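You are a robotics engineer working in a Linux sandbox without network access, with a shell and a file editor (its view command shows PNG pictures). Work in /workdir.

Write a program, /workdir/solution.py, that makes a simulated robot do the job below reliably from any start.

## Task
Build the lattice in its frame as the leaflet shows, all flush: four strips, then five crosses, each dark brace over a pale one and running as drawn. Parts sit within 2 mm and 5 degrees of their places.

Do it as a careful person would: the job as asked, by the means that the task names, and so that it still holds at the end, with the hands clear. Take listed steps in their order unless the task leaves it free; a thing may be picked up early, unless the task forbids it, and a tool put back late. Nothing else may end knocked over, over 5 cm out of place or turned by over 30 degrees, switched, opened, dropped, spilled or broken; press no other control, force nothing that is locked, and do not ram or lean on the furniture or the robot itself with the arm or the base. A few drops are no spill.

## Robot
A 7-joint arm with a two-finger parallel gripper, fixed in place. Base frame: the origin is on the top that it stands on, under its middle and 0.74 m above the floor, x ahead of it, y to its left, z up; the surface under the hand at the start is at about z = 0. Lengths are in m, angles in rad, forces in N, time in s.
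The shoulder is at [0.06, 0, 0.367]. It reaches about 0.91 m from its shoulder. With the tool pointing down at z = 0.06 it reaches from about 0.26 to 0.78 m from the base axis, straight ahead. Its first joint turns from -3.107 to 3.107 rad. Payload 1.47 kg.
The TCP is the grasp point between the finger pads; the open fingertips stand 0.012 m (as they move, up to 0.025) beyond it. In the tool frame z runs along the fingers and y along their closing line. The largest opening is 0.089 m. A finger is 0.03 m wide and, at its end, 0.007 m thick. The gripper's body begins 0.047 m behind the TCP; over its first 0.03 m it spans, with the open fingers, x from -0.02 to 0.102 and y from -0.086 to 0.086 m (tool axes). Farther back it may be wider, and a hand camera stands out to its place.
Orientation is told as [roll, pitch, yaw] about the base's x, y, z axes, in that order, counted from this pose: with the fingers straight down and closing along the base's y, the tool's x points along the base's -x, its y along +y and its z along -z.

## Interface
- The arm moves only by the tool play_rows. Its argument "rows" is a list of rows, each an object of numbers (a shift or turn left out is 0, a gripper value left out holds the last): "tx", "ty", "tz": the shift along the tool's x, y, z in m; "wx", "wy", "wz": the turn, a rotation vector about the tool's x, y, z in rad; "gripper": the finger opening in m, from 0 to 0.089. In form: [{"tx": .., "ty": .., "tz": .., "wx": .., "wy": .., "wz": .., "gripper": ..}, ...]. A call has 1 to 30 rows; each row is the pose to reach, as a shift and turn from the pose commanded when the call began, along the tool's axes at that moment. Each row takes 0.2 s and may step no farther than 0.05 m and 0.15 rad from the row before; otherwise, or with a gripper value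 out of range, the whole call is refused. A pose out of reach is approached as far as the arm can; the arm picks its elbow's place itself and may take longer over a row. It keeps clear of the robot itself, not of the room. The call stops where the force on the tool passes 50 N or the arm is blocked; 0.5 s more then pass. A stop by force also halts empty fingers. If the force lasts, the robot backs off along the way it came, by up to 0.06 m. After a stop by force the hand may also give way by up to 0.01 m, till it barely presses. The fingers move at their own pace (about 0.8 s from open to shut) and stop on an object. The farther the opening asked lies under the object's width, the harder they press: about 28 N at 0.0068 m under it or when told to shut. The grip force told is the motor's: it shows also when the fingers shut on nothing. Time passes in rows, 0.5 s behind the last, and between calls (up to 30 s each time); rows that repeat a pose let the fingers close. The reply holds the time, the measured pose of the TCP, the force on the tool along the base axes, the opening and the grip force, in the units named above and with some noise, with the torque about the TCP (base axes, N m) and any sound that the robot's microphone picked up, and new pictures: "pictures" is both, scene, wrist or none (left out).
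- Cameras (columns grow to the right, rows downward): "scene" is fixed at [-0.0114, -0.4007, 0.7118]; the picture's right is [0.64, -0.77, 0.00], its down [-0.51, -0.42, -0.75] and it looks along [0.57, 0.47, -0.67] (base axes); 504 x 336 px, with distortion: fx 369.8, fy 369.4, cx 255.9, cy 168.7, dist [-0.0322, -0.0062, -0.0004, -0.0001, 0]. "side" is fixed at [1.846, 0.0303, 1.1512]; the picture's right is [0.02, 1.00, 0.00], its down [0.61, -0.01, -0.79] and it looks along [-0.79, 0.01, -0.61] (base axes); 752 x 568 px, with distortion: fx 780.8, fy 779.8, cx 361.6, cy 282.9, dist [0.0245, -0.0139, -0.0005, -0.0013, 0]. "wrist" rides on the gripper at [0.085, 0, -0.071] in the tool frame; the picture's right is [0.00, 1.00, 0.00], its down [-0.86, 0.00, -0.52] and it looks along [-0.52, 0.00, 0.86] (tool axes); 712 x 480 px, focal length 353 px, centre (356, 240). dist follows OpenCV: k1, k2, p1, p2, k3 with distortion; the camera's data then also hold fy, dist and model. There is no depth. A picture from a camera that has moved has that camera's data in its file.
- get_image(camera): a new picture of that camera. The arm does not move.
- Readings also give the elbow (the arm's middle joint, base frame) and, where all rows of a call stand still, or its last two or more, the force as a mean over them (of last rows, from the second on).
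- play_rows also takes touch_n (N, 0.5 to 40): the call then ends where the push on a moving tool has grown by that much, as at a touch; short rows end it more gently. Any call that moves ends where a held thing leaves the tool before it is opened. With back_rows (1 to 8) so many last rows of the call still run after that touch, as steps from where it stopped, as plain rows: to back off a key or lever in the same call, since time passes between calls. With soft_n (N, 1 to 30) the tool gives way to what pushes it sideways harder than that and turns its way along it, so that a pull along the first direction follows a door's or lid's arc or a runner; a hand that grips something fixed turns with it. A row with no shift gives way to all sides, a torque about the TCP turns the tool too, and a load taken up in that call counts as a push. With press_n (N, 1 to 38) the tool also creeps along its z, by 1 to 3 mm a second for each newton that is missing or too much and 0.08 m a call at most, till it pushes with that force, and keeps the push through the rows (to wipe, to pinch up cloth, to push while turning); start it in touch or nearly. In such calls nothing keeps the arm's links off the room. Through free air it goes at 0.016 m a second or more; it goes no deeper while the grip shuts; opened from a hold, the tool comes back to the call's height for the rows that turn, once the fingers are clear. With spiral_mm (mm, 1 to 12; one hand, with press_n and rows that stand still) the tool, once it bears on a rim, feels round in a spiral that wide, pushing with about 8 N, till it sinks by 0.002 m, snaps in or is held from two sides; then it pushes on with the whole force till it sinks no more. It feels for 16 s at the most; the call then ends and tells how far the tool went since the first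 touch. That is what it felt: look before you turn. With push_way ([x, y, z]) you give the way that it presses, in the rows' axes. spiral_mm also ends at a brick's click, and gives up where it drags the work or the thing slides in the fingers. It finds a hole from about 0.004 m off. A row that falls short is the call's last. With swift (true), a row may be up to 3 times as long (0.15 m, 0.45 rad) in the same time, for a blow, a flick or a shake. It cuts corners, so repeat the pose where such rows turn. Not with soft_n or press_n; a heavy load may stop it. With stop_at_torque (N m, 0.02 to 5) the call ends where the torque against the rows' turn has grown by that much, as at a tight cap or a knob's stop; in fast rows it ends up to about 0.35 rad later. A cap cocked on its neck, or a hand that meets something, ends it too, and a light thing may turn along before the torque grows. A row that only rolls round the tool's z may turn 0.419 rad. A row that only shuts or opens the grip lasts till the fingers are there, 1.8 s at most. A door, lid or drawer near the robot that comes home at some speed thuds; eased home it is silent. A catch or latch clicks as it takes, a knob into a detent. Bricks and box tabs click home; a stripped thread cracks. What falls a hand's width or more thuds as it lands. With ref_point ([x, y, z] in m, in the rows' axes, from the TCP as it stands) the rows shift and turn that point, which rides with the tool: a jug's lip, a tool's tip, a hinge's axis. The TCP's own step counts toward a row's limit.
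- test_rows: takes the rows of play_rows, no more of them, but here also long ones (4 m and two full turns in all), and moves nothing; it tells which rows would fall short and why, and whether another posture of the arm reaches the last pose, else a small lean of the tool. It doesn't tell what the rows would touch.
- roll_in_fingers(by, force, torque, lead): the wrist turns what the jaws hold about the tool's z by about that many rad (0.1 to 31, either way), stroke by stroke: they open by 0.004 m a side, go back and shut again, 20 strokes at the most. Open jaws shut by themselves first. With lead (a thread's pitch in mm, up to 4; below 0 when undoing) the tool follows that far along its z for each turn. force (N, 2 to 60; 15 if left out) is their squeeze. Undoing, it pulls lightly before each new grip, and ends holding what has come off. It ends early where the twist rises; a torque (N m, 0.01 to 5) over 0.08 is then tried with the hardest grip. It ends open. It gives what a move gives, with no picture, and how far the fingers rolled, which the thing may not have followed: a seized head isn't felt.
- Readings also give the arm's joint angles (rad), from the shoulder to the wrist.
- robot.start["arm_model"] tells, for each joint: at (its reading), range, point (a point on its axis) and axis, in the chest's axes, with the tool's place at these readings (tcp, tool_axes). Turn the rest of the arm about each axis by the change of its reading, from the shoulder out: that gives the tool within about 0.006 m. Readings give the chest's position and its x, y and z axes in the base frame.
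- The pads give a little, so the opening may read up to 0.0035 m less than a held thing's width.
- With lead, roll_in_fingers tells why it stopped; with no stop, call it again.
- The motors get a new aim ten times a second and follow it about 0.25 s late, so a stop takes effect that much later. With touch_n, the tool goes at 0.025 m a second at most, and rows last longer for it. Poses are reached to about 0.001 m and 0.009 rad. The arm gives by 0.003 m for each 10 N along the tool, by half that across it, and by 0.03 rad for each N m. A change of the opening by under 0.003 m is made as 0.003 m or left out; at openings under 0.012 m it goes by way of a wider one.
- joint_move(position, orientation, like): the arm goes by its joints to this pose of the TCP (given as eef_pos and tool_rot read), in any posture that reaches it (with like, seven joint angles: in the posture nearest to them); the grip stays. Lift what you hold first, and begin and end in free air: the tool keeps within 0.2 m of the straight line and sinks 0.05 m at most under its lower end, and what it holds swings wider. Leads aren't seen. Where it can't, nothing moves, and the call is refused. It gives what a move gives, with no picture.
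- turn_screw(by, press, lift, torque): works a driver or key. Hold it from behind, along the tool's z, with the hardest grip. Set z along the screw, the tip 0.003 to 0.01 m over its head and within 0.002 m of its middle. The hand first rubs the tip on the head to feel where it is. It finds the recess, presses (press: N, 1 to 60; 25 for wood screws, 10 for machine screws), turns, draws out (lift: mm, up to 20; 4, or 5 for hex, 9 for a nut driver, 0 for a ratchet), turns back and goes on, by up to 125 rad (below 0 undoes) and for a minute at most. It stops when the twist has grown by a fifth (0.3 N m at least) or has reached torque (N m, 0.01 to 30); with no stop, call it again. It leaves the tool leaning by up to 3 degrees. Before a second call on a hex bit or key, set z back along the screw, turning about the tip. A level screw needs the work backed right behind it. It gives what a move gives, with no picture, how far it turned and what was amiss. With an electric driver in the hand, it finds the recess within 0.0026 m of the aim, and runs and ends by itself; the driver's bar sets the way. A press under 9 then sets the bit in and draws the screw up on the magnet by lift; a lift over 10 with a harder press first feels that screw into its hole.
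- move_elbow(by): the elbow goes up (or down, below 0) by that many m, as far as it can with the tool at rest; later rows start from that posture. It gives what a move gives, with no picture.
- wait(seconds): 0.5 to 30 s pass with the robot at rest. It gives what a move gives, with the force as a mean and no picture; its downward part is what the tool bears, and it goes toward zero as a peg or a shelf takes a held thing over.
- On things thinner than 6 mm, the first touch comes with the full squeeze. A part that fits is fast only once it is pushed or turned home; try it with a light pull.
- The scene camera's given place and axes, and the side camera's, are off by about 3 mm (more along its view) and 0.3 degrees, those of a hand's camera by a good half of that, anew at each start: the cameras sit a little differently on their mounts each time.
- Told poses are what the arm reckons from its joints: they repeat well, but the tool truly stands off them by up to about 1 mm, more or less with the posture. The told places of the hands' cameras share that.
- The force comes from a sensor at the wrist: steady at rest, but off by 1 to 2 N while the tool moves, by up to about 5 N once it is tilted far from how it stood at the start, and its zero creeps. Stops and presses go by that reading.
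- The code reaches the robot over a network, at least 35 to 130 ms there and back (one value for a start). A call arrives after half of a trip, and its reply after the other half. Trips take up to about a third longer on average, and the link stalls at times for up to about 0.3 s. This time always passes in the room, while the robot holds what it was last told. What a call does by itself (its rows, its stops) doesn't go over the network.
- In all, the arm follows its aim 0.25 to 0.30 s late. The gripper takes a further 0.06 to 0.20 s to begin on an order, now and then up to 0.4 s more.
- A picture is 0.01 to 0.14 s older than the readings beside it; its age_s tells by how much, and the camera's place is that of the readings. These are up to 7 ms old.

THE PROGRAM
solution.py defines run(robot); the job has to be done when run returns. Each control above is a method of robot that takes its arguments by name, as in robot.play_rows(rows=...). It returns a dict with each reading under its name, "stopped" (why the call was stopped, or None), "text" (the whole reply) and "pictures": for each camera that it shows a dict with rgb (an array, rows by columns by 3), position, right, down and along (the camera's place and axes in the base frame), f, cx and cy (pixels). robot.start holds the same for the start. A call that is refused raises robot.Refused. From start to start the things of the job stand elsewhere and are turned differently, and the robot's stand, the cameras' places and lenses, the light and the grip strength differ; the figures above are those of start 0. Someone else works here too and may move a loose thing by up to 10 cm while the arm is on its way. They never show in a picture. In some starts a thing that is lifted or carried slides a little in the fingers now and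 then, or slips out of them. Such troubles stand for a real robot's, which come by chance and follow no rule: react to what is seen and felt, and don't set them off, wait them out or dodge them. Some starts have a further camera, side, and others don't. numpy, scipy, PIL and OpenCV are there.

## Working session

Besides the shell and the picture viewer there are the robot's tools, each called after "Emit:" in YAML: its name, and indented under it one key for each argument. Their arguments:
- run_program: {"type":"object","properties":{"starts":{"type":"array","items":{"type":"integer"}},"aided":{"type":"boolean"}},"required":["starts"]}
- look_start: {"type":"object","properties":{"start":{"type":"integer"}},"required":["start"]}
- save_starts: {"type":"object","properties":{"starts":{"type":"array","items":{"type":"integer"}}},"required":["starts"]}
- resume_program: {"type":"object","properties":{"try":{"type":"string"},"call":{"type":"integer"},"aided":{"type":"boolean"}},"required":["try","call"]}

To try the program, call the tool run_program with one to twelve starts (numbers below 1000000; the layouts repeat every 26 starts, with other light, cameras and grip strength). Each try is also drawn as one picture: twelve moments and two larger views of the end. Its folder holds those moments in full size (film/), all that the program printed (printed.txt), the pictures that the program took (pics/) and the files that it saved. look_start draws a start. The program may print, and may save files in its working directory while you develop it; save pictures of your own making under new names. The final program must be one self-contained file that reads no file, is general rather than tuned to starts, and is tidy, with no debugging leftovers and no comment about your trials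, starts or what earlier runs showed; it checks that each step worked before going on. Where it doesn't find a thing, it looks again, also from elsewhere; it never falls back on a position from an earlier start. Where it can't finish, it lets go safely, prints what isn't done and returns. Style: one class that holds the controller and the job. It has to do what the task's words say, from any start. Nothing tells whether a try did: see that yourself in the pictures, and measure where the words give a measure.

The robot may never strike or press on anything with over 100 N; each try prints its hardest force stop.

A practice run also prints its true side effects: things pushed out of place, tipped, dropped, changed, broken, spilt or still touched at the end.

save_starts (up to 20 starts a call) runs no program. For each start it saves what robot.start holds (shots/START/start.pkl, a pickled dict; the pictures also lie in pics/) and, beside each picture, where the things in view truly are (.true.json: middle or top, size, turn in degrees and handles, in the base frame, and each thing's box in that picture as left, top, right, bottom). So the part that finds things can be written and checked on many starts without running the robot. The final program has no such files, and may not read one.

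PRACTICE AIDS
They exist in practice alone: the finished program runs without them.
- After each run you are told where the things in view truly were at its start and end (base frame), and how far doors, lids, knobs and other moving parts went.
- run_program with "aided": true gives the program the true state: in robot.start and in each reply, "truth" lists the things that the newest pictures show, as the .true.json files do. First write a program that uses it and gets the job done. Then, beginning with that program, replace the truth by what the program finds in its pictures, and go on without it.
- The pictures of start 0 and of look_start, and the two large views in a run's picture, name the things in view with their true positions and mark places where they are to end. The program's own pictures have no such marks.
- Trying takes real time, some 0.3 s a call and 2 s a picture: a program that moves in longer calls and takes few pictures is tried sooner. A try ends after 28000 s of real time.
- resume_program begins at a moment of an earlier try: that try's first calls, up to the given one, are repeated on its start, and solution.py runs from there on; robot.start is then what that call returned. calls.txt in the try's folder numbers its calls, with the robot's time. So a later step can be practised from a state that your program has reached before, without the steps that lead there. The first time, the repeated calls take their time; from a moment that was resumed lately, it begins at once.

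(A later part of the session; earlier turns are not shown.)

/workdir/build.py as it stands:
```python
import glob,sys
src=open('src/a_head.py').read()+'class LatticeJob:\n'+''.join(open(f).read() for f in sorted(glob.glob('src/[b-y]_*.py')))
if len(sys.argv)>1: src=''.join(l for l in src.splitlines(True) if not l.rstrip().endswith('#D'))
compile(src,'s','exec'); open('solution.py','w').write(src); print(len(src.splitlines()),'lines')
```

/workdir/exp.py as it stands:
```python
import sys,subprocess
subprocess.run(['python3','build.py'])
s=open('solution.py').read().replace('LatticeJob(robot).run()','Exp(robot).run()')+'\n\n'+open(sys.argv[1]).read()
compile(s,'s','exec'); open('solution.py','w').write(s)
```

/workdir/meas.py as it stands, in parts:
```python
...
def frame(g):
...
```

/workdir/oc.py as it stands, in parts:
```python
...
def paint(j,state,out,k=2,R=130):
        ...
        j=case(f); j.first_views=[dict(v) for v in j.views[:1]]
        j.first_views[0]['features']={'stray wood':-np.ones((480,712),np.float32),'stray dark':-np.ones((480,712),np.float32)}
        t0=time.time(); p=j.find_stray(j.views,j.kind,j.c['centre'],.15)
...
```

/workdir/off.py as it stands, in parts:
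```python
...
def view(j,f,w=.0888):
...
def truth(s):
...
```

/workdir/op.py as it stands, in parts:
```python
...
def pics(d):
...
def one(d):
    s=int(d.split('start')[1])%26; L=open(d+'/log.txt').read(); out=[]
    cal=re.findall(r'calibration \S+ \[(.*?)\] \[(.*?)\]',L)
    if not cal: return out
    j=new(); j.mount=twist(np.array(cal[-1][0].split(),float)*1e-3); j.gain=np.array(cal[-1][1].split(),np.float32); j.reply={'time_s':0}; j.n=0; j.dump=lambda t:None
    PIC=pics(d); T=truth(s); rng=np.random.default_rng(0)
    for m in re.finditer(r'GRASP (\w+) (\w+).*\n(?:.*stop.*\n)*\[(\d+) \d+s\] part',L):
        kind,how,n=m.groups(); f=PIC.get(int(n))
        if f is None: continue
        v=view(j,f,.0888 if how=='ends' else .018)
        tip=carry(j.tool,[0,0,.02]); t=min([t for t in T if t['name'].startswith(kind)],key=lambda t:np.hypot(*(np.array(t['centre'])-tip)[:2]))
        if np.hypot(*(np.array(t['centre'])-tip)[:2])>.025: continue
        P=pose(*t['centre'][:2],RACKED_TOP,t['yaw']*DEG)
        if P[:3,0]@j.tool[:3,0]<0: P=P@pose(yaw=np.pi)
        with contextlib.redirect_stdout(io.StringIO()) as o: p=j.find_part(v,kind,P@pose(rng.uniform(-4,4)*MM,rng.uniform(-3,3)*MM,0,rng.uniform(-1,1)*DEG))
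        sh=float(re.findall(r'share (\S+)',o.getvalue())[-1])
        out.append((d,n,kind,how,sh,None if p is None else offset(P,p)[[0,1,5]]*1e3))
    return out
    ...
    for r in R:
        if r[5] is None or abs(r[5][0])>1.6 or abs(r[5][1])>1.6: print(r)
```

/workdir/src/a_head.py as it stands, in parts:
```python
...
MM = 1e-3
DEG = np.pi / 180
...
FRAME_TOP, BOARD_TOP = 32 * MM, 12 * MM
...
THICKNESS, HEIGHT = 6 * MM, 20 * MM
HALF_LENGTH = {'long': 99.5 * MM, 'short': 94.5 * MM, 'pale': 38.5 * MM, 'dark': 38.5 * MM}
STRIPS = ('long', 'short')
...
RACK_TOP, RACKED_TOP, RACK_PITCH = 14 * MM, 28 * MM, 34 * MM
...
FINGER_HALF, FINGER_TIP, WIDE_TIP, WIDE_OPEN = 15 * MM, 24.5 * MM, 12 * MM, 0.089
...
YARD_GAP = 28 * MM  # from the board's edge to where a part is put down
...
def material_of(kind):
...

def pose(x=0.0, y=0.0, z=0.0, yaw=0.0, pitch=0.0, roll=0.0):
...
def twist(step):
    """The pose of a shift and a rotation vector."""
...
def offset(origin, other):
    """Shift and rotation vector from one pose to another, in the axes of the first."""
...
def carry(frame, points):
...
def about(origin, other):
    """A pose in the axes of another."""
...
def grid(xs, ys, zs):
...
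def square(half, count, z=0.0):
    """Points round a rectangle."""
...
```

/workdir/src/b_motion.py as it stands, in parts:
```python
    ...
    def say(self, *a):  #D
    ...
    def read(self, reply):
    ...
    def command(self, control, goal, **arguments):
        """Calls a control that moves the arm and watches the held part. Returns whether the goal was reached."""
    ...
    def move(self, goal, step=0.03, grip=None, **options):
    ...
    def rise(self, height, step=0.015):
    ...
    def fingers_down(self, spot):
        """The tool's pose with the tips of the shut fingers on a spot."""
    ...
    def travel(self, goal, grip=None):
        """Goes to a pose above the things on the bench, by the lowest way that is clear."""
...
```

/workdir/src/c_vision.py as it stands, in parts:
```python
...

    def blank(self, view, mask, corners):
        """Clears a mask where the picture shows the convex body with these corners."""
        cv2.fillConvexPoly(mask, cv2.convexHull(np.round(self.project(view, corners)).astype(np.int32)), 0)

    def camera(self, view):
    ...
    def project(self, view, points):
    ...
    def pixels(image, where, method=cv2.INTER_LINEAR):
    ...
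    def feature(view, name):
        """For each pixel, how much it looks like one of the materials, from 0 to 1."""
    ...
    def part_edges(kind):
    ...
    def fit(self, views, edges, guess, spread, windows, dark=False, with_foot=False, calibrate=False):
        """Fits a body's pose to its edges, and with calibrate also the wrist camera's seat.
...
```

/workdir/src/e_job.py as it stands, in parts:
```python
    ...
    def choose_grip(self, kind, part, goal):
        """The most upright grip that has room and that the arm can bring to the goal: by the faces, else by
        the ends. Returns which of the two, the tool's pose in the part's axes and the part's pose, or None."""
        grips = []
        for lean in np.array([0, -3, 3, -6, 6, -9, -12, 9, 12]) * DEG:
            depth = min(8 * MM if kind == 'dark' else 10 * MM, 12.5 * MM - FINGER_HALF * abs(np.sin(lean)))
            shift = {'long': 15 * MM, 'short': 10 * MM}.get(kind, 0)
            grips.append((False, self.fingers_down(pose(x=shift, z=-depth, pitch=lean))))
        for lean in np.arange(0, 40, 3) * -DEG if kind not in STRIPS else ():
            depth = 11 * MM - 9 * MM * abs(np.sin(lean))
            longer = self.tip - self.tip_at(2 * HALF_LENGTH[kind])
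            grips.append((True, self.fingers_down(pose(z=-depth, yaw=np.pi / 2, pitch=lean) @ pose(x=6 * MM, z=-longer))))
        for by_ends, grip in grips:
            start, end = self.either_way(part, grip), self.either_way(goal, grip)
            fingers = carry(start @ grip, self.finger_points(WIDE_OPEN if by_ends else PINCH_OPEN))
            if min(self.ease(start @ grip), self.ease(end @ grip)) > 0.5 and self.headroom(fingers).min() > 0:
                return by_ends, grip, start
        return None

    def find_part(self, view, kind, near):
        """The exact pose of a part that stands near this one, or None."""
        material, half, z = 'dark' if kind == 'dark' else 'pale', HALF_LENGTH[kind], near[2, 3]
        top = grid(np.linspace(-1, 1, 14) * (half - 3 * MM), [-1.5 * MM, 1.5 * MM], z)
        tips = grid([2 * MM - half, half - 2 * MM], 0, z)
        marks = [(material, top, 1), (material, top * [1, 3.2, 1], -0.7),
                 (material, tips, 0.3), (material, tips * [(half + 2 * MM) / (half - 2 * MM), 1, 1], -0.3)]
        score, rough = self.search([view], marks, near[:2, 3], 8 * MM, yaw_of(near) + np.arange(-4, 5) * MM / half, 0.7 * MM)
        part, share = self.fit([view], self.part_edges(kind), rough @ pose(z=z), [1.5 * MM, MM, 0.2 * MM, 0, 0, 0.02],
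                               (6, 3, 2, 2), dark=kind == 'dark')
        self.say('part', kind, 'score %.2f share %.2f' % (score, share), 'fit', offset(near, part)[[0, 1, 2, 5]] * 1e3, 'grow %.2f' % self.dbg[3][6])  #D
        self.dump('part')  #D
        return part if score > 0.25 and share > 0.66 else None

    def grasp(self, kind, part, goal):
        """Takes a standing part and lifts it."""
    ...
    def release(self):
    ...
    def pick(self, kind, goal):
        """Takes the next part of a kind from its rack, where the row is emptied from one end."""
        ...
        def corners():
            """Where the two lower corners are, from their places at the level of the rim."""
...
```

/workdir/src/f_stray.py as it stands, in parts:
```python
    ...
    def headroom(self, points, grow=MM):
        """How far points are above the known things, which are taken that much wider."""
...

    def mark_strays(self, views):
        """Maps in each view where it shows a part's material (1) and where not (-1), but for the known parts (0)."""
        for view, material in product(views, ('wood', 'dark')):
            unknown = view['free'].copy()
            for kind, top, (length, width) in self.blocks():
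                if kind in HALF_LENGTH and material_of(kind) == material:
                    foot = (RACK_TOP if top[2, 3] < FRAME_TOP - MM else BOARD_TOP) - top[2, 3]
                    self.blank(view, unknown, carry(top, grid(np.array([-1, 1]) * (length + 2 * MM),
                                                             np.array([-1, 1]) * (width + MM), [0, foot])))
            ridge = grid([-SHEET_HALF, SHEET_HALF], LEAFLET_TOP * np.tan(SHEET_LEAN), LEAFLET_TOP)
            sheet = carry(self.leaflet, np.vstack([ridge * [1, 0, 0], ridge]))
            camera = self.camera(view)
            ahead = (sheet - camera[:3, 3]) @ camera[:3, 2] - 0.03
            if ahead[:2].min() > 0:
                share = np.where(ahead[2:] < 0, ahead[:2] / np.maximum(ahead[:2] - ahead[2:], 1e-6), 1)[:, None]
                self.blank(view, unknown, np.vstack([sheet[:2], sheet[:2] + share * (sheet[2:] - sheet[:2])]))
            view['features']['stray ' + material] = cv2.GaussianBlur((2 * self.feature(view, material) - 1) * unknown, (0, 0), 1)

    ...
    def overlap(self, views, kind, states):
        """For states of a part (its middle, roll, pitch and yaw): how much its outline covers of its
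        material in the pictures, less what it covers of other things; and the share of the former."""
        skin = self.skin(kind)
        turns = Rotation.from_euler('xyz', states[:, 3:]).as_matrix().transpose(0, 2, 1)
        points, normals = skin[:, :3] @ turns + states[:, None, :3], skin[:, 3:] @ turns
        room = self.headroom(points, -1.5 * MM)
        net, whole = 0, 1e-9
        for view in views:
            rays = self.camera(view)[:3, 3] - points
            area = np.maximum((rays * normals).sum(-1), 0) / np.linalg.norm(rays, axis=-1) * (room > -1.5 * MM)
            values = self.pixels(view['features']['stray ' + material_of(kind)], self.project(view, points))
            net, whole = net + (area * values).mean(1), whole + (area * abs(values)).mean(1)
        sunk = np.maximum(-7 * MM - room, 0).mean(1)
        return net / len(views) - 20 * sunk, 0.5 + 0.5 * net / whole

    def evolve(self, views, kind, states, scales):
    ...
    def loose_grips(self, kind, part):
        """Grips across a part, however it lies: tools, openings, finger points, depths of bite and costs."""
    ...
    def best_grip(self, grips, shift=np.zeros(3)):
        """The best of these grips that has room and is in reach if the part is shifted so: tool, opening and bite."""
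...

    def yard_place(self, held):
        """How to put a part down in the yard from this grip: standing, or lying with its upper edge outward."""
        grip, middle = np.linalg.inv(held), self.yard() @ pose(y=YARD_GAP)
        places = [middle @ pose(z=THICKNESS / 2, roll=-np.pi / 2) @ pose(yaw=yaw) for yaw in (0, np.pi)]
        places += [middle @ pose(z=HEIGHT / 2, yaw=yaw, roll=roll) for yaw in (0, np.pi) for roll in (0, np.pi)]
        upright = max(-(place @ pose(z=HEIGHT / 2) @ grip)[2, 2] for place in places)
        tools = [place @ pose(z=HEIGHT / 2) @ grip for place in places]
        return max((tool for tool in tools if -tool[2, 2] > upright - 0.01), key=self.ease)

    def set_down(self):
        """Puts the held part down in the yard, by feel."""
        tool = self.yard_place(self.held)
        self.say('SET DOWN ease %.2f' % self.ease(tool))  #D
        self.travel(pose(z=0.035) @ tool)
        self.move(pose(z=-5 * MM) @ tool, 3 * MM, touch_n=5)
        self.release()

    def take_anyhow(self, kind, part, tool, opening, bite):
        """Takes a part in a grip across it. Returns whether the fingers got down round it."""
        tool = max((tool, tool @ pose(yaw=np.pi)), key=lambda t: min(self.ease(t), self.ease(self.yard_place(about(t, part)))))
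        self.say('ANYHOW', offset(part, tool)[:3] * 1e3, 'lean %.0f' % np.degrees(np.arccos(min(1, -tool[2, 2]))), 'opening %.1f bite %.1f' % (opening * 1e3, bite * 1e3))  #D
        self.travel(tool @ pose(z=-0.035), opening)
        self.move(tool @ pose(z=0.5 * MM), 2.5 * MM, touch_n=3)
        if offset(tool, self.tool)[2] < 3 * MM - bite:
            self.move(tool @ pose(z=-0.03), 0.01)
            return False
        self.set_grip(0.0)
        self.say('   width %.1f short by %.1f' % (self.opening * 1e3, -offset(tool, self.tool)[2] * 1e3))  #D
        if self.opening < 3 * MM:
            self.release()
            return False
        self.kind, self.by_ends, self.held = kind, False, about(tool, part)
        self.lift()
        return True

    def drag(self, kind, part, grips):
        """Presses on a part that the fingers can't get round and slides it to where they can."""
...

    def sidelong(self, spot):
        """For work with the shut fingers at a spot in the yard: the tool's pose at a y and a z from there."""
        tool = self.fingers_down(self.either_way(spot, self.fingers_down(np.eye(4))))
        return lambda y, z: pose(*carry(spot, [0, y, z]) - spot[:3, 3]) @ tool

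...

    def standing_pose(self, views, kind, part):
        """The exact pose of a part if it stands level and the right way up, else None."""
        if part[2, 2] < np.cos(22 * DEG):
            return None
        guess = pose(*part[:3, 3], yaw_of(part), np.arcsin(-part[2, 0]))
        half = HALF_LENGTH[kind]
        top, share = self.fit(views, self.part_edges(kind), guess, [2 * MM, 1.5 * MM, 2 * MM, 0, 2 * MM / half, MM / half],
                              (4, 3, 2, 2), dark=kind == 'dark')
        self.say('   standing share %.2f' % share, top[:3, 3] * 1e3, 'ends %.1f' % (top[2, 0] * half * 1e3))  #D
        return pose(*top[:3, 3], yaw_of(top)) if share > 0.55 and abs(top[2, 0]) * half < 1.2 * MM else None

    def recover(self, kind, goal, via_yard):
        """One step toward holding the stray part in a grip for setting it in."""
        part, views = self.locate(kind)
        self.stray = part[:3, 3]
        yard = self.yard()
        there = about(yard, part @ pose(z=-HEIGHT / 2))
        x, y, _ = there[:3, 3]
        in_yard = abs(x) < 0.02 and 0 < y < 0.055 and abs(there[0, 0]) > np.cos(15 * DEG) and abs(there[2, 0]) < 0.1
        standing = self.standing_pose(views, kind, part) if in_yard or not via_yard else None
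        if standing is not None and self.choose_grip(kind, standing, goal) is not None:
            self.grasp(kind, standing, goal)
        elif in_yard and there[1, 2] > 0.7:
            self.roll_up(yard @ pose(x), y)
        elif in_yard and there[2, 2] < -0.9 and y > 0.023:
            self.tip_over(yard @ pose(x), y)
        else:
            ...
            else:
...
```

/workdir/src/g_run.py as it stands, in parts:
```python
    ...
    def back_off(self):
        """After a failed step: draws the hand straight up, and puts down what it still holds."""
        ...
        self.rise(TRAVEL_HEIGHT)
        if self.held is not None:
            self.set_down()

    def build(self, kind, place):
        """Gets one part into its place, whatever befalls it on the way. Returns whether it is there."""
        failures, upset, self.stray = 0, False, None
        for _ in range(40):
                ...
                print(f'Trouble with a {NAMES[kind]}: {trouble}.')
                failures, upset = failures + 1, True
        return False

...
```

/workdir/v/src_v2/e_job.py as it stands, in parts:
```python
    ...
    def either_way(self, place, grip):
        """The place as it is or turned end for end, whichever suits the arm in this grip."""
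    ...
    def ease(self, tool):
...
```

```bash
cd /workdir; python3 - <<'E'
s=open('op.py').read()
a=s.index("        with contextlib"); b=s.index("    return out\nif __name__")
body=s[a:b]
s=s[:a]+"        for rep in range(6 if kind not in STRIPS else 1):\n"+''.join('    '+l for l in body.splitlines(True))+s[b:]
s=s.replace("r'share (\\S+)'","r'share (\\S+)'").replace("abs(r[5][0])>1.6 or abs(r[5][1])>1.6","abs(r[5][0])>2 or abs(r[5][1])>2")
open('op.py','w').write(s)
E
python3 op.py
python3 - <<'E'
s=open('/workdir/src/e_job.py').read()
old=s[s.index("        part, share = self.fit([view], self.part_edges(kind), rough"):s.index("        self.say('part', kind")]
new='''        part, share = max((self.fit([view], self.part_edges(kind), rough @ pose(along, 0, z), [1.5 * MM, MM, 0.2 * MM, 0, 0, 0.02],
                                    (6, 3, 2, 2), dark=kind == 'dark') for along in (0, -3.5 * MM, 3.5 * MM)), key=lambda fit: fit[1])
'''
open('/workdir/src/e_job.py','w').write(s.replace(old,new))
E
echo after; python3 op.py
```

```text
long 33 mean [ 0.06  0.07 -2.83] sd [0.58 0.56 6.16] share [0.93 0.96 0.98]
short 28 mean [ 0.23  0.01 -2.74] sd [0.77 0.75 6.57] share [1. 1. 1.]
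pale 294 mean [ 0.01  0.26 -1.06] sd [0.6  0.48 6.44] share [0.92 0.97 1.  ]
dark 256 mean [-0.11  0.15 -0.45] sd [0.66 0.75 6.05] share [0.44 0.84 0.93]
('runs/010_start0', '284', 'dark', 'faces', 0.47, None)
('runs/011_start8', '83', 'short', 'faces', 1.0, array([-2.44,  0.21,  4.74]))
('runs/017_start0', '291', 'dark', 'faces', 0.44, None)
('runs/018_start7', '328', 'dark', 'faces', 0.84, array([ 5.17,  1.  , -9.21]))
after
long 33 mean [ 0.04  0.07 -2.82] sd [0.58 0.56 6.16] share [0.93 0.96 0.98]
short 28 mean [ 0.23  0.01 -2.74] sd [0.77 0.75 6.57] share [1. 1. 1.]
pale 294 mean [ 0.01  0.26 -1.06] sd [0.6  0.48 6.44] share [0.92 0.97 1.  ]
dark 256 mean [-0.14  0.15 -0.39] sd [0.55 0.75 6.08] share [0.53 0.84 0.93]
('runs/010_start0', '284', 'dark', 'faces', 0.59, None)
('runs/011_start8', '83', 'short', 'faces', 1.0, array([-2.44,  0.21,  4.74]))
('runs/017_start0', '291', 'dark', 'faces', 0.53, None)
```

```bash
cd /workdir; cat > t.py <<'E'
from op import *
d='runs/017_start0'; L=open(d+'/log.txt').read(); cal=re.findall(r'calibration \S+ \[(.*?)\] \[(.*?)\]',L)
j=new(); j.mount=twist(np.array(cal[-1][0].split(),float)*1e-3); j.gain=np.array(cal[-1][1].split(),np.float32); j.reply={'time_s':0}; j.n=0; j.dump=lambda t:None
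v=view(j,pics(d)[291],.018); T=truth(0); tip=carry(j.tool,[0,0,.02]); kind='dark'
t=min([t for t in T if t['name'].startswith(kind)],key=lambda t:np.hypot(*(np.array(t['centre'])-tip)[:2])); P=pose(*t['centre'][:2],RACKED_TOP,t['yaw']*DEG)
rng=np.random.default_rng(0)
S=j.search
def s2(*a):
    r=S(*a); print('  rough',offset(P,r[1]@pose(z=.028))[[0,1,5]]*1e3); return r
j.search=s2
for i in range(10): j.find_part(v,kind,P@pose(rng.uniform(-4,4)*MM,rng.uniform(-3,3)*MM,0,rng.uniform(-1,1)*DEG))
im=np.clip(v['rgb'][:,:,::-1],0,255).astype(np.uint8); f=cv2.cvtColor((j.feature(v,'dark')*255).astype(np.uint8),cv2.COLOR_GRAY2BGR)
cv2.imwrite('v/m.png',np.hstack([cv2.resize(x[120:400,260:460],None,fx=2.5,fy=2.5) for x in (im,f)]))
print(v['rgb'][[180,220,260,300],353])
E
python3 t.py
```

```text
  rough [-0.46 -1.18  9.95]
[0 0s] part dark score 1.28 share 0.88 fit [-1.4   1.1  -0.13 18.6 ] grow 0.62
  rough [-1.36 -0.66 14.41]
[0 0s] part dark score 1.27 share 0.88 fit [  3.54  -2.19  -0.13 -11.8 ] grow 0.62
  rough [-1.29 -0.55 27.5 ]
[0 0s] part dark score 1.30 share 0.88 fit [-1.15 -1.64 -0.13  1.19] grow -0.46
  rough [-1.97 -1.18  8.62]
[0 0s] part dark score 1.30 share 0.88 fit [-3.74 -2.22 -0.12 19.88] grow 0.62
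  rough [-1.99 -1.22  8.02]
[0 0s] part dark score 1.29 share 0.88 fit [-3.14  2.56 -0.13 -5.51] grow 0.62
  rough [-1.06 -0.55 27.42]
[0 0s] part dark score 1.30 share 0.88 fit [ 2.3  -2.44 -0.13  1.26] grow -0.47
  rough [-0.44 -1.25  9.51]
[0 0s] part dark score 1.28 share 0.88 fit [ 1.32  0.22 -0.13 19.05] grow 0.62
  rough [-2.63 -0.92  5.14]
[0 0s] part dark score 1.30 share 0.89 fit [ 2.68 -1.3  -0.12 -2.67] grow 0.62
  rough [-1.02 -1.08 17.36]
[0 0s] part dark score 1.28 share 0.88 fit [ -1.21   0.46  -0.13 -14.73] grow -0.48
  rough [-1.4  -0.41 31.23]
[0 0s] part dark score 1.30 share 0.88 fit [-4.15 -1.35 -0.13 -2.51] grow -0.46
[[ 81.48  59.59  42.84]
 [ 88.27  69.69  55.08]
 [105.73  91.91  79.56]
 [ 96.03  86.86  77.52]]
```

View /workdir/v/m.png

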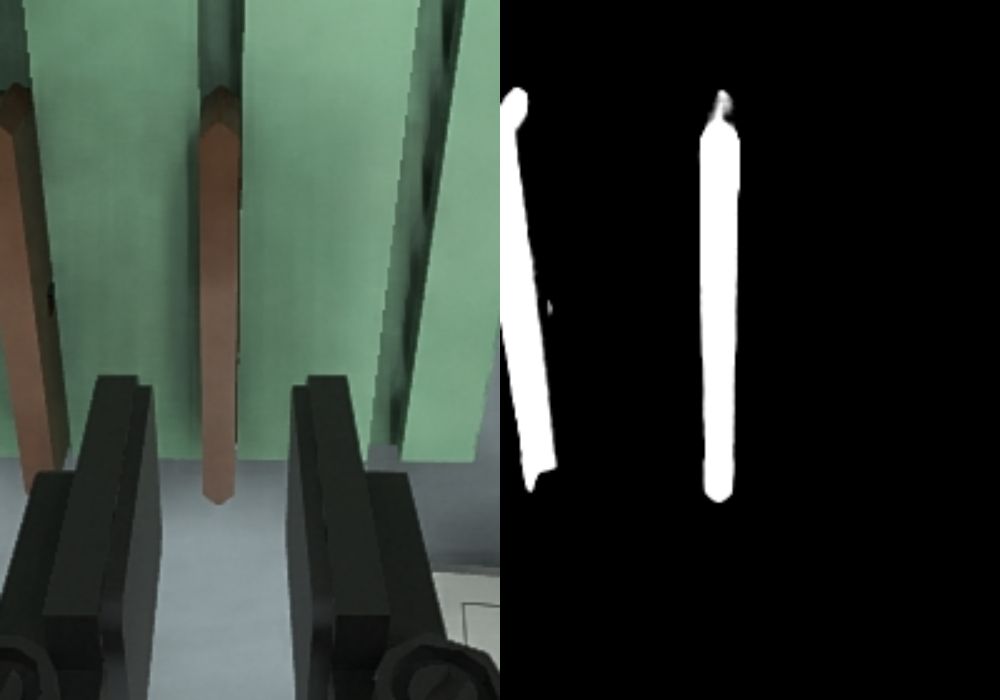

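```bash
cd /workdir; python3 - <<'E'
s=open('src/e_job.py').read()
old=s[s.index("        part, share = max((self.fit([view], self.part_edges(kind), rough"):s.index("        self.say('part', kind")]
new='''        fits = [self.fit([view], self.part_edges(kind), rough @ pose(along, 0, z, swing / half),
                         [1.5 * MM, MM, 0.2 * MM, 0, 0, 0.02], (6, 3, 2, 2), dark=kind == 'dark')
                for along, swing in product((0, -3.5 * MM, 3.5 * MM), (0, -0.8 * MM, 0.8 * MM))]
        part, share = max(fits, key=lambda fit: fit[1])
'''
s=s.replace(old,new)
old=s[s.index("        grips = []\n        for lean in np.array([0, -3"):s.index("        for lean in np.arange(0, 40, 3)")]
new='''        grips = []
        for depth, lean in product((8 * MM if kind == 'dark' else 10 * MM, 6.5 * MM), np.array([0, -3, 3, -6, 6, -9, -12, 9, 12]) * DEG):
            depth = min(depth, depth + 2.5 * MM - FINGER_HALF * abs(np.sin(lean)))
            shift = {'long': 15 * MM, 'short': 10 * MM}.get(kind, 0)
            grips.append((False, self.fingers_down(pose(x=shift, z=-depth, pitch=lean))))
'''
s=s.replace(old,new)
open('src/e_job.py','w').write(s)
E
python3 op.py
```

```text
long 33 mean [ 0.04  0.07 -2.82] sd [0.58 0.56 6.16] share [0.93 0.96 0.98]
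short 28 mean [ 0.23  0.01 -2.74] sd [0.77 0.75 6.57] share [1. 1. 1.]
pale 294 mean [ 0.01  0.26 -1.06] sd [0.6  0.48 6.44] share [0.92 0.97 1.  ]
dark 258 mean [-0.13  0.15 -0.35] sd [0.56 0.75 6.06] share [0.8  0.86 0.93]
('runs/011_start8', '83', 'short', 'faces', 1.0, array([-2.44,  0.21,  4.74]))
```

```bash
cd /workdir; sed -n 1,22p runs/022_start3/log.txt | cut -c1-170; grep -h "stop stopped" runs/018*/log.txt | wc -l
```

```text
[1 570s] rep part [ 0.09 28.55  3.  ] tilt 90 top [0.0, 0.006] tip [ 29.26  45.73 175.4 ] F [0.21 0.21 0.5 ]
[1 570s] ANYHOW [ -0.    21.08 -10.  ] lean 0 opening 30.0 bite 5.5
[3 577s] stop stopped in row 16: the force on the tool changed by as much  [ 0.  -0.3  0.9] [644.6  33.9  25.1] []
[4 578s]    width 20.1 short by 1.3
[6 582s] ease 1.0013783793807267
[8 588s] stop stopped in row 14: the force on the tool changed by as much  [ 1.4 -1.6 -0.1] [636.1  41.6  30.4] []
[9 588s] placed 0.6 part [ 0.83  6.64 11.  ] tilt 120 top [0.004, 0.019] tip [0.27 5.37 9.29] F [ 0.14  2.12 -0.1 ]
[11 590s] opened part [0.83 6.64 9.  ] tilt 134 top [0.0, 0.018] tip [0.2  5.29 9.39] F [ 0.    1.58 -0.46]
[12 592s] stop stopped in row 9: the force on the tool changed by as much a [ 3.03 -3.33 -0.66] [630.6  46.2  30.8] []
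[13 592s] pushed part [ 0.84  2.39 13.  ] tilt 158 top [0.002, 0.024] tip [ 0.85 -1.67  9.63] F [ 0.21  4.5  -0.66]
[15 595s] left part [ 0.12  5.93 10.  ] tilt 180 top [0.0, 0.02] tip [ 0.47 15.61 39.95] F [ 0.13  1.57 -0.59]
[16 595s] rep part [ 0.12  5.93 10.  ] tilt 180 top [0.0, 0.02] tip [ 0.47 15.61 39.95] F [ 0.13  1.57 -0.59]
[22 610s] knocked part [-0.72 17.95  3.  ] tilt 90 top [0.0, 0.006] tip [-0.    8.07 35.4 ] F [-0.    0.2   0.21]
[24 615s] stop stopped in row 12: the force on the tool changed by as much  [ 0.2 -0.3  0.8] [638.4  40.7  30.3] []
[27 619s] dragged part [-1.45 34.21  3.  ] tilt 90 top [0.0, 0.006] tip [-0.26 40.22 34.  ] F [0.01 0.   0.29]
[27 619s] ANYHOW [ -0.    21.08 -10.  ] lean 0 opening 30.0 bite 5.5
[29 625s] stop stopped in row 17: the force on the tool changed by as much  [-0.5  -0.34  2.44] [649.   30.8  25.1] []
[30 627s]    width 20.1 short by 1.4
[32 631s] ease 1.0019147676714655
[34 636s] stop stopped in row 10: the force on the tool changed by as much  [ 1.7 -1.2 -0.3] [635.7  42.2  40. ] []
[35 636s] placed 10.2 part [ 0.83  5.22 19.  ] tilt 60 top [0.012, 0.027] tip [ 0.19  4.68 18.87] F [-0.36  2.05 -0.3 ]
[37 637s] opened part [ 0.83  9.46 10.  ] tilt 0 top [0.0, 0.02] tip [ 0.26  4.61 18.87] F [-0.19  1.6  -0.48]
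44
```

```bash
cd /workdir; python3 - <<'E'
s=open('src/e_job.py').read()
old=s[s.index("        grips = []\n        for depth, lean in product"):s.index("        for lean in np.arange(0, 40, 3)")]
new='''        grips, shift = [], {'long': 15 * MM, 'short': 10 * MM}.get(kind, 0)
        for lean in np.array([0, -3, 3, -6, 6, -9, -12, 9, 12]) * DEG:
            depth = min(8 * MM if kind == 'dark' else 10 * MM, 12.5 * MM - FINGER_HALF * abs(np.sin(lean)))
            grips.append((False, self.fingers_down(pose(x=shift, z=-depth, pitch=lean))))
        grips.append((False, self.fingers_down(pose(x=shift, z=-6.5 * MM))))
'''
s=s.replace(old,new)
open('src/e_job.py','w').write(s)

s=open('src/f_stray.py').read()
# occlusion
old=s[s.index("    def mark_strays"):s.index("            ridge = grid(")]
new='''    def mark_strays(self, views):
        """Maps in each view how high the known things are that it shows, and where it shows a part's
        material (1) and where not (-1), but for the known parts of that material (0)."""
        blocks = self.blocks()
        for view in views:
            ground = view['features']['ground'] = np.zeros(view['free'].shape, np.float32)
            for z, (_, top, half) in product(np.arange(2, 33, 2) * MM, blocks):
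                if z < top[2, 3] + 0.5 * MM:
                    self.paint(view, ground, carry(top, square(half, 2, z - top[2, 3])), z)
        for view, material in product(views, ('wood', 'dark')):
            unknown = view['free'].copy()
            for kind, top, half in blocks:
                if kind in HALF_LENGTH and material_of(kind) == material:
                    foot = (RACK_TOP if top[2, 3] < FRAME_TOP - MM else BOARD_TOP) - top[2, 3]
                    self.paint(view, unknown, carry(top, np.vstack([square(np.add(half, (2 * MM, MM)), 2, z) for z in (0, foot)])))
'''
s=s.replace(old,new).replace("self.blank(","self.paint(")
old=s[s.index("        room = self.headroom(points, -1.5 * MM)"):s.index("        return net / len(views)")]
new='''        net, whole = 0, 1e-9
        for view in views:
            rays, where = self.camera(view)[:3, 3] - points, self.project(view, points)
            area = np.maximum((rays * normals).sum(-1), 0) / np.linalg.norm(rays, axis=-1)
            area *= points[..., 2] > self.pixels(view['features']['ground'], where) - 1.5 * MM
            values = self.pixels(view['features']['stray ' + material_of(kind)], where)
            net, whole = net + (area * values).mean(1), whole + (area * abs(values)).mean(1)
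        sunk = np.maximum(-5 * MM - self.headroom(points, -1.5 * MM), 0).mean(1)
'''
s=s.replace(old,new)
old=s[s.index("    def yard_place"):s.index("    def take_anyhow")]
new='''    def yard_place(self, held):
        """How to put a part down in the yard from this grip: standing, leaning on the board's edge, or
        upside down and so tilted that it falls on its face. Returns the tool's pose and whether it leans."""
        places = [(pose(y=YARD_GAP, z=HEIGHT), False), (pose(y=YARD_GAP, z=2 * MM, roll=152 * DEG), False),
                  (pose(z=BOARD_TOP, roll=60 * DEG) @ pose(y=THICKNESS / 2, z=3.5 * MM), True)]
        yard = self.yard()
        ways = [(yard @ place @ pose(yaw=yaw) @ np.linalg.inv(held), leans) for place, leans in places for yaw in (0, np.pi)]
        upright = min(tool[2, 2] for tool, _ in ways)
        return max((way for way in ways if way[0][2, 2] < upright + 0.02), key=lambda way: self.ease(way[0]))

    def set_down(self):
        """Puts the held part down in the yard, by feel. One that leans is then pushed upright at its foot."""
        tool, leans = self.yard_place(self.held)
        self.say('SET DOWN ease %.2f' % self.ease(tool), 'leans' if leans else '', 'tool %.0f' % np.degrees(np.arccos(min(1, -tool[2, 2]))))  #D
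        self.travel(tool @ pose(z=-0.04))
        self.move(tool @ pose(z=2 * MM if leans else 5 * MM), 3 * MM, touch_n=4)
        self.say('   short by %.1f' % (-offset(tool, self.tool)[2] * 1e3))  #D
        self.release()
        if leans:
            yard, grip = self.yard(), self.fingers_down(np.eye(4))
            tool = self.either_way(yard @ pose(y=FINGER_HALF, yaw=np.pi / 2), grip) @ grip

            def at(y, z):
                return pose(*y * yard[:3, 1] + [0, 0, z]) @ tool
            self.travel(at(0.025, 0.03), 0.0)
            self.move(at(0.025, 1.5 * MM), 3 * MM, touch_n=4)
            self.move(at(4 * MM, 1.5 * MM), 1.5 * MM, touch_n=3)
            self.say('   foot at %.1f' % ((self.tool[:3, 3] - tool[:3, 3]) @ yard[:3, 1] * 1e3))  #D
            self.move(pose(*4 * MM * yard[:3, 1]) @ self.aim, 2 * MM)
            self.rise(0.06, 0.01)

'''
s=s.replace(old,new)
s=s.replace("self.ease(self.yard_place(about(t, part)))","self.ease(self.yard_place(about(t, part))[0])")
old=s[s.index("    def sidelong"):s.index("    def standing_pose")]
s=s.replace(old,'')
old=s[s.index("        yard = self.yard()\n        there = about"):]
new='''        standing = None if via_yard else self.standing_pose(views, kind, part)
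        if standing is not None and self.choose_grip(kind, standing, goal) is not None:
            self.grasp(kind, standing, goal)
            return
        grips = self.loose_grips(kind, part)
        grip = self.best_grip(grips)
        if grip is not None and self.take_anyhow(kind, part, *grip):
            self.set_down()
        else:
            self.drag(kind, part, grips)
'''
s=s.replace(old,new)
open('src/f_stray.py','w').write(s)

s=open('src/c_vision.py').read()
s=s.replace("self.blank(","self.paint(").replace('''    def blank(self, view, mask, corners):
        """Clears a mask where the picture shows the convex body with these corners."""
        cv2.fillConvexPoly(mask, cv2.convexHull(np.round(self.project(view, corners)).astype(np.int32)), 0)''','''    def paint(self, view, layer, corners, value=0):
        """Fills a layer of a picture where it shows the convex body with these corners."""
        cv2.fillConvexPoly(layer, cv2.convexHull(np.round(self.project(view, corners)).astype(np.int32)), value)''')
open('src/c_vision.py','w').write(s)

s=open('src/g_run.py').read()
old=s[s.index("        failures, upset, self.stray"):s.index("                if self.held is not None:\n                    goal")]
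new='''        failures, upset, via_yard, self.stray = 0, False, False, None
        for _ in range(40):
            try:
                if upset:
                    self.back_off()
                    upset = False
                if self.stray is None:
                    self.pick(kind, self.frame @ place)
                else:
                    self.recover(kind, self.frame @ place, via_yard)
                    via_yard = False
'''
s=s.replace(old,new).replace("failures, upset = failures + 1, True","failures, upset, via_yard = failures + 1, True, failures % 3 == 2")
open('src/g_run.py','w').write(s)
s=open('oc.py').read()
s=s.replace("j.first_views[0]['features']={","j.first_views[0]['features']={'ground':np.zeros((480,712),np.float32),")
open('oc.py','w').write(s)
E
python3 oc.py runs/01[78]*/case*.pkl | cut -c1-200
```

```text
   stray long [508.08  -9.66  35.52] [  2.88   7.33 150.35] scores [15.77 15.77 15.43 15.42] share 0.99 before -27.60
runs/017_start4/case042.pkl 1.1s True [(array([508.,  -9.,  35.]), 150.0, 8, [0.012, 0.058])]
   stray long [679.36  -1.64  10.44] [-1.52  0.1  44.84] scores [19.18 18.96 18.96 19.15] share 1.00 before -25.88
runs/017_start7/case080.pkl 1.0s True [(array([679.,  -2.,  10.]), -135.0, 0, [0.0, 0.02])]
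   stray pale [596.61 217.89   2.65] [ 85.94   1.09 104.67] scores [34.65 33.79 33.74 34.68] share 1.00 before -36.35
runs/018_start3/case252.pkl 0.7s True [(array([597., 217.,   3.]), 104.0, 90, [0.0, 0.006])]
   stray pale [596.26 217.72   3.58] [ 78.32   0.55 103.68] scores [34.61 34.6  33.79 33.83] share 1.00 before -39.15
runs/018_start3/case260.pkl 0.6s True [(array([597., 217.,   3.]), 104.0, 90, [0.0, 0.006])]
   stray pale [546.12 272.91   2.45] [ 90.18   0.33 103.72] scores [34.75 33.78 33.75 34.7 ] share 1.00 before -38.23
runs/018_start3/case274.pkl 0.6s True [(array([547., 273.,   3.]), 104.0, 90, [0.0, 0.006])]
   stray pale [643.65  33.81   2.21] [84.54 -0.22 45.08] scores [35.03 33.81 33.75 35.  ] share 1.00 before -38.34
runs/018_start3/case292.pkl 0.6s True [(array([644.,  34.,   3.]), 45.0, 90, [0.0, 0.006])]
   stray pale [630.78  46.82   2.21] [93.25  0.67 45.22] scores [32.38 32.35 31.4  31.39] share 1.00 before -38.10
runs/018_start3/case312.pkl 0.6s True [(array([631.,  47.,   3.]), 45.0, 90, [0.0, 0.006])]
   stray pale [635.29  47.32   2.14] [87.03 -0.44 45.2 ] scores [34.24 34.24 33.16 33.18] share 1.00 before -38.37
runs/018_start3/case332.pkl 0.6s True [(array([636.,  47.,   3.]), 45.0, 90, [0.0, 0.006])]
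   stray pale [633.66  49.59   2.31] [89.07  0.35 44.87] scores [31.62 30.78 30.69 31.57] share 1.00 before -38.29
runs/018_start3/case352.pkl 0.6s True [(array([634.,  49.,   3.]), 45.0, 90, [0.0, 0.006])]
   stray pale [636.14  48.06   2.18] [85.08 -0.03 45.34] scores [33.44 33.44 34.33 34.32] share 1.00 before -38.35
runs/018_start3/case373.pkl 0.6s True [(array([637.,  48.,   3.]), 45.0, 90, [0.0, 0.006])]
   stray pale [633.77  49.83   2.04] [86.9  -0.63 45.2 ] scores [31.58 31.59 30.78 30.83] share 1.00 before -38.56
runs/018_start3/case394.pkl 0.6s True [(array([634.,  50.,   3.]), 45.0, 90, [0.0, 0.006])]
   stray pale [635.43  46.96   2.76] [84.16 -0.51 45.1 ] scores [34.44 33.42 33.34 34.38] share 1.00 before -38.56
runs/018_start3/case414.pkl 0.6s True [(array([636.,  47.,   3.]), 45.0, 90, [0.0, 0.006])]
   stray pale [632.91  48.76   2.58] [87.97 -0.17 44.79] scores [31.52 31.5  30.55 30.6 ] share 1.00 before -38.42
runs/018_start3/case435.pkl 0.7s True [(array([633.,  49.,   3.]), 45.0, 90, [0.0, 0.006])]
   stray pale [632.25  48.31   2.69] [93.34  0.85 45.36] scores [31.47 30.68 30.61 31.42] share 1.00 before -37.70
runs/018_start3/case456.pkl 0.7s True [(array([632.,  48.,   3.]), 45.0, 90, [0.0, 0.006])]
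   stray pale [632.03  47.81   2.51] [87.46 -0.1  44.32] scores [31.74 30.91 30.84 31.58] share 1.00 before -38.37
runs/018_start3/case476.pkl 0.6s True [(array([632.,  47.,   3.]), 45.0, 90, [0.0, 0.006])]
   stray pale [625.69  51.67  11.65] [-1.83 -0.26 44.15] scores [16.07 16.06 15.77 15.79] share 0.99 before -24.61
runs/018_start3/case497.pkl 0.6s True [(array([626.,  52.,  10.]), 45.0, 0, [0.0, 0.02])]
   stray pale [644.    33.94  10.7 ] [-0.32 -0.13 44.34] scores [18.23 17.82 17.79 18.16] share 0.99 before -26.91
runs/018_start3/case516.pkl 0.6s True [(array([645.,  34.,  10.]), 45.0, 0, [0.0, 0.02])]
   stray long [600.8  -62.99   1.84] [83.8  -0.34 45.49] scores [29.06 28.7  28.65 28.89] share 1.00 before -34.53
runs/018_start4/case043.pkl 1.0s True [(array([601., -63.,   3.]), -135.0, 90, [0.0, 0.006])]
   stray long [654.67  -9.46   1.86] [88.41  0.47 45.11] scores [32.26 32.28 31.6  31.57] share 1.00 before -38.08
runs/018_start4/case056.pkl 1.0s True [(array([655.,  -9.,   3.]), -135.0, 90, [0.0, 0.006])]
   stray long [601.88 -65.92   2.29] [84.03 -0.17 45.18] scores [33.62 32.84 32.83 33.58] share 1.00 before -37.60
runs/018_start4/case071.pkl 1.0s True [(array([602., -66.,   3.]), -135.0, 90, [0.0, 0.006])]
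   stray long [611.29 -73.2    2.47] [87.19 -0.08 45.38] scores [33.74 32.82 32.74 33.72] share 0.99 before -37.98
runs/018_start4/case085.pkl 1.0s True [(array([611., -73.,   3.]), -135.0, 90, [0.0, 0.006])]
   stray long [568.55 187.22   1.73] [ 93.84  -0.25 134.98] scores [34.08 32.77 32.67 33.95] share 1.00 before -36.75
runs/018_start4/case105.pkl 1.0s True [(array([569., 187.,   3.]), -45.0, 90, [0.0, 0.006])]
   stray long [549.18 166.75   9.85] [  0.28  -0.13 134.63] scores [17.98 17.97 17.78 17.78] share 1.00 before -16.47
runs/018_start4/case124.pkl 1.0s True [(array([550., 167.,  10.]), -45.0, 0, [0.0, 0.02])]
   stray long [564.77 184.83  10.32] [ -0.69   0.   134.98] scores [19.33 19.33 19.02 19.01] share 1.00 before -20.63
runs/018_start4/case142.pkl 0.9s True [(array([565., 185.,  10.]), -45.0, 0, [0.0, 0.02])]
   stray short [ 334.18 -136.49   19.01] [ -0.26  -0.2  166.76] scores [17.75 17.74 17.41 17.39] share 1.00 before -25.45
runs/018_start7/case125.pkl 0.9s True [(array([ 333., -137.,   18.]), 167.0, 0, [0.008, 0.028])]
   stray dark [677.52  -4.49  10.95] [-1.03 -0.3  44.64] scores [13.73 12.89 12.84 13.64] share 0.92 before -26.82
runs/018_start7/case356.pkl 0.6s True [(array([677.,  -5.,  10.]), -135.0, 0, [0.0, 0.02])]
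```

```bash
cd /workdir; python3 - <<'E'
s=open('src/f_stray.py').read()
s=s.replace("return net / len(views) - 20 * sunk,","return net / len(views) - 20 * sunk - 3e-3 * abs(np.sin(2 * states[:, 3])),")
open('src/f_stray.py','w').write(s)
E
python3 oc.py runs/01[78]*/case*.pkl | grep stray | cut -d'[' -f3 | cut -d']' -f1 | awk '{printf "%s ",$1}'; echo
cat > x/drop.py <<'E'
class Exp(LatticeJob):
    P=0.35
    def build(self,kind,place):
        if not hasattr(self,'rng'): self.rng=np.random.default_rng(int(abs(self.frame[0,3]*1e7+self.frame[1,3]*1e6))+SEED)
        self.todo=self.rng.random()<self.P
        return super().build(kind,place)
    def follow(self,poses,grip=None,**o):
        if self.held is not None and getattr(self,'todo',False) and len(poses)>6 and not o and self.aim[2,3]>0.09:
            self.todo=False; k=self.rng.integers(0,min(len(poses),24))
            ps=poses[:k+3]
            rows=[dict(zip(('tx','ty','tz','wx','wy','wz'),map(float,offset(self.aim,p)))) for p in ps]
            rows[k]['gripper']=0.089 if self.by_ends else 0.012
            self.say('PRACTICE DROP row',k,'of',len(poses))
            held,self.held=self.held,None
            self.command(self.robot.play_rows,ps[-1],rows=rows); self.stray=carry(self.tool,held[:3,3])
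            raise RuntimeError('practice drop')
        return super().follow(poses,grip,**o)
SEED=0
E
python3 exp.py x/drop.py
```

```text
2.44 -0.83 89.15 78.45 90.24 89.34 91.81 87.69 93.26 88.4 90.06 86.56 88.97 91.22 92.37 -1.09 -0.84 84.17 89.73 89.53 89.94 89.91 -0.41 -0.17 -0.26 -0.62 
1289 lines
```

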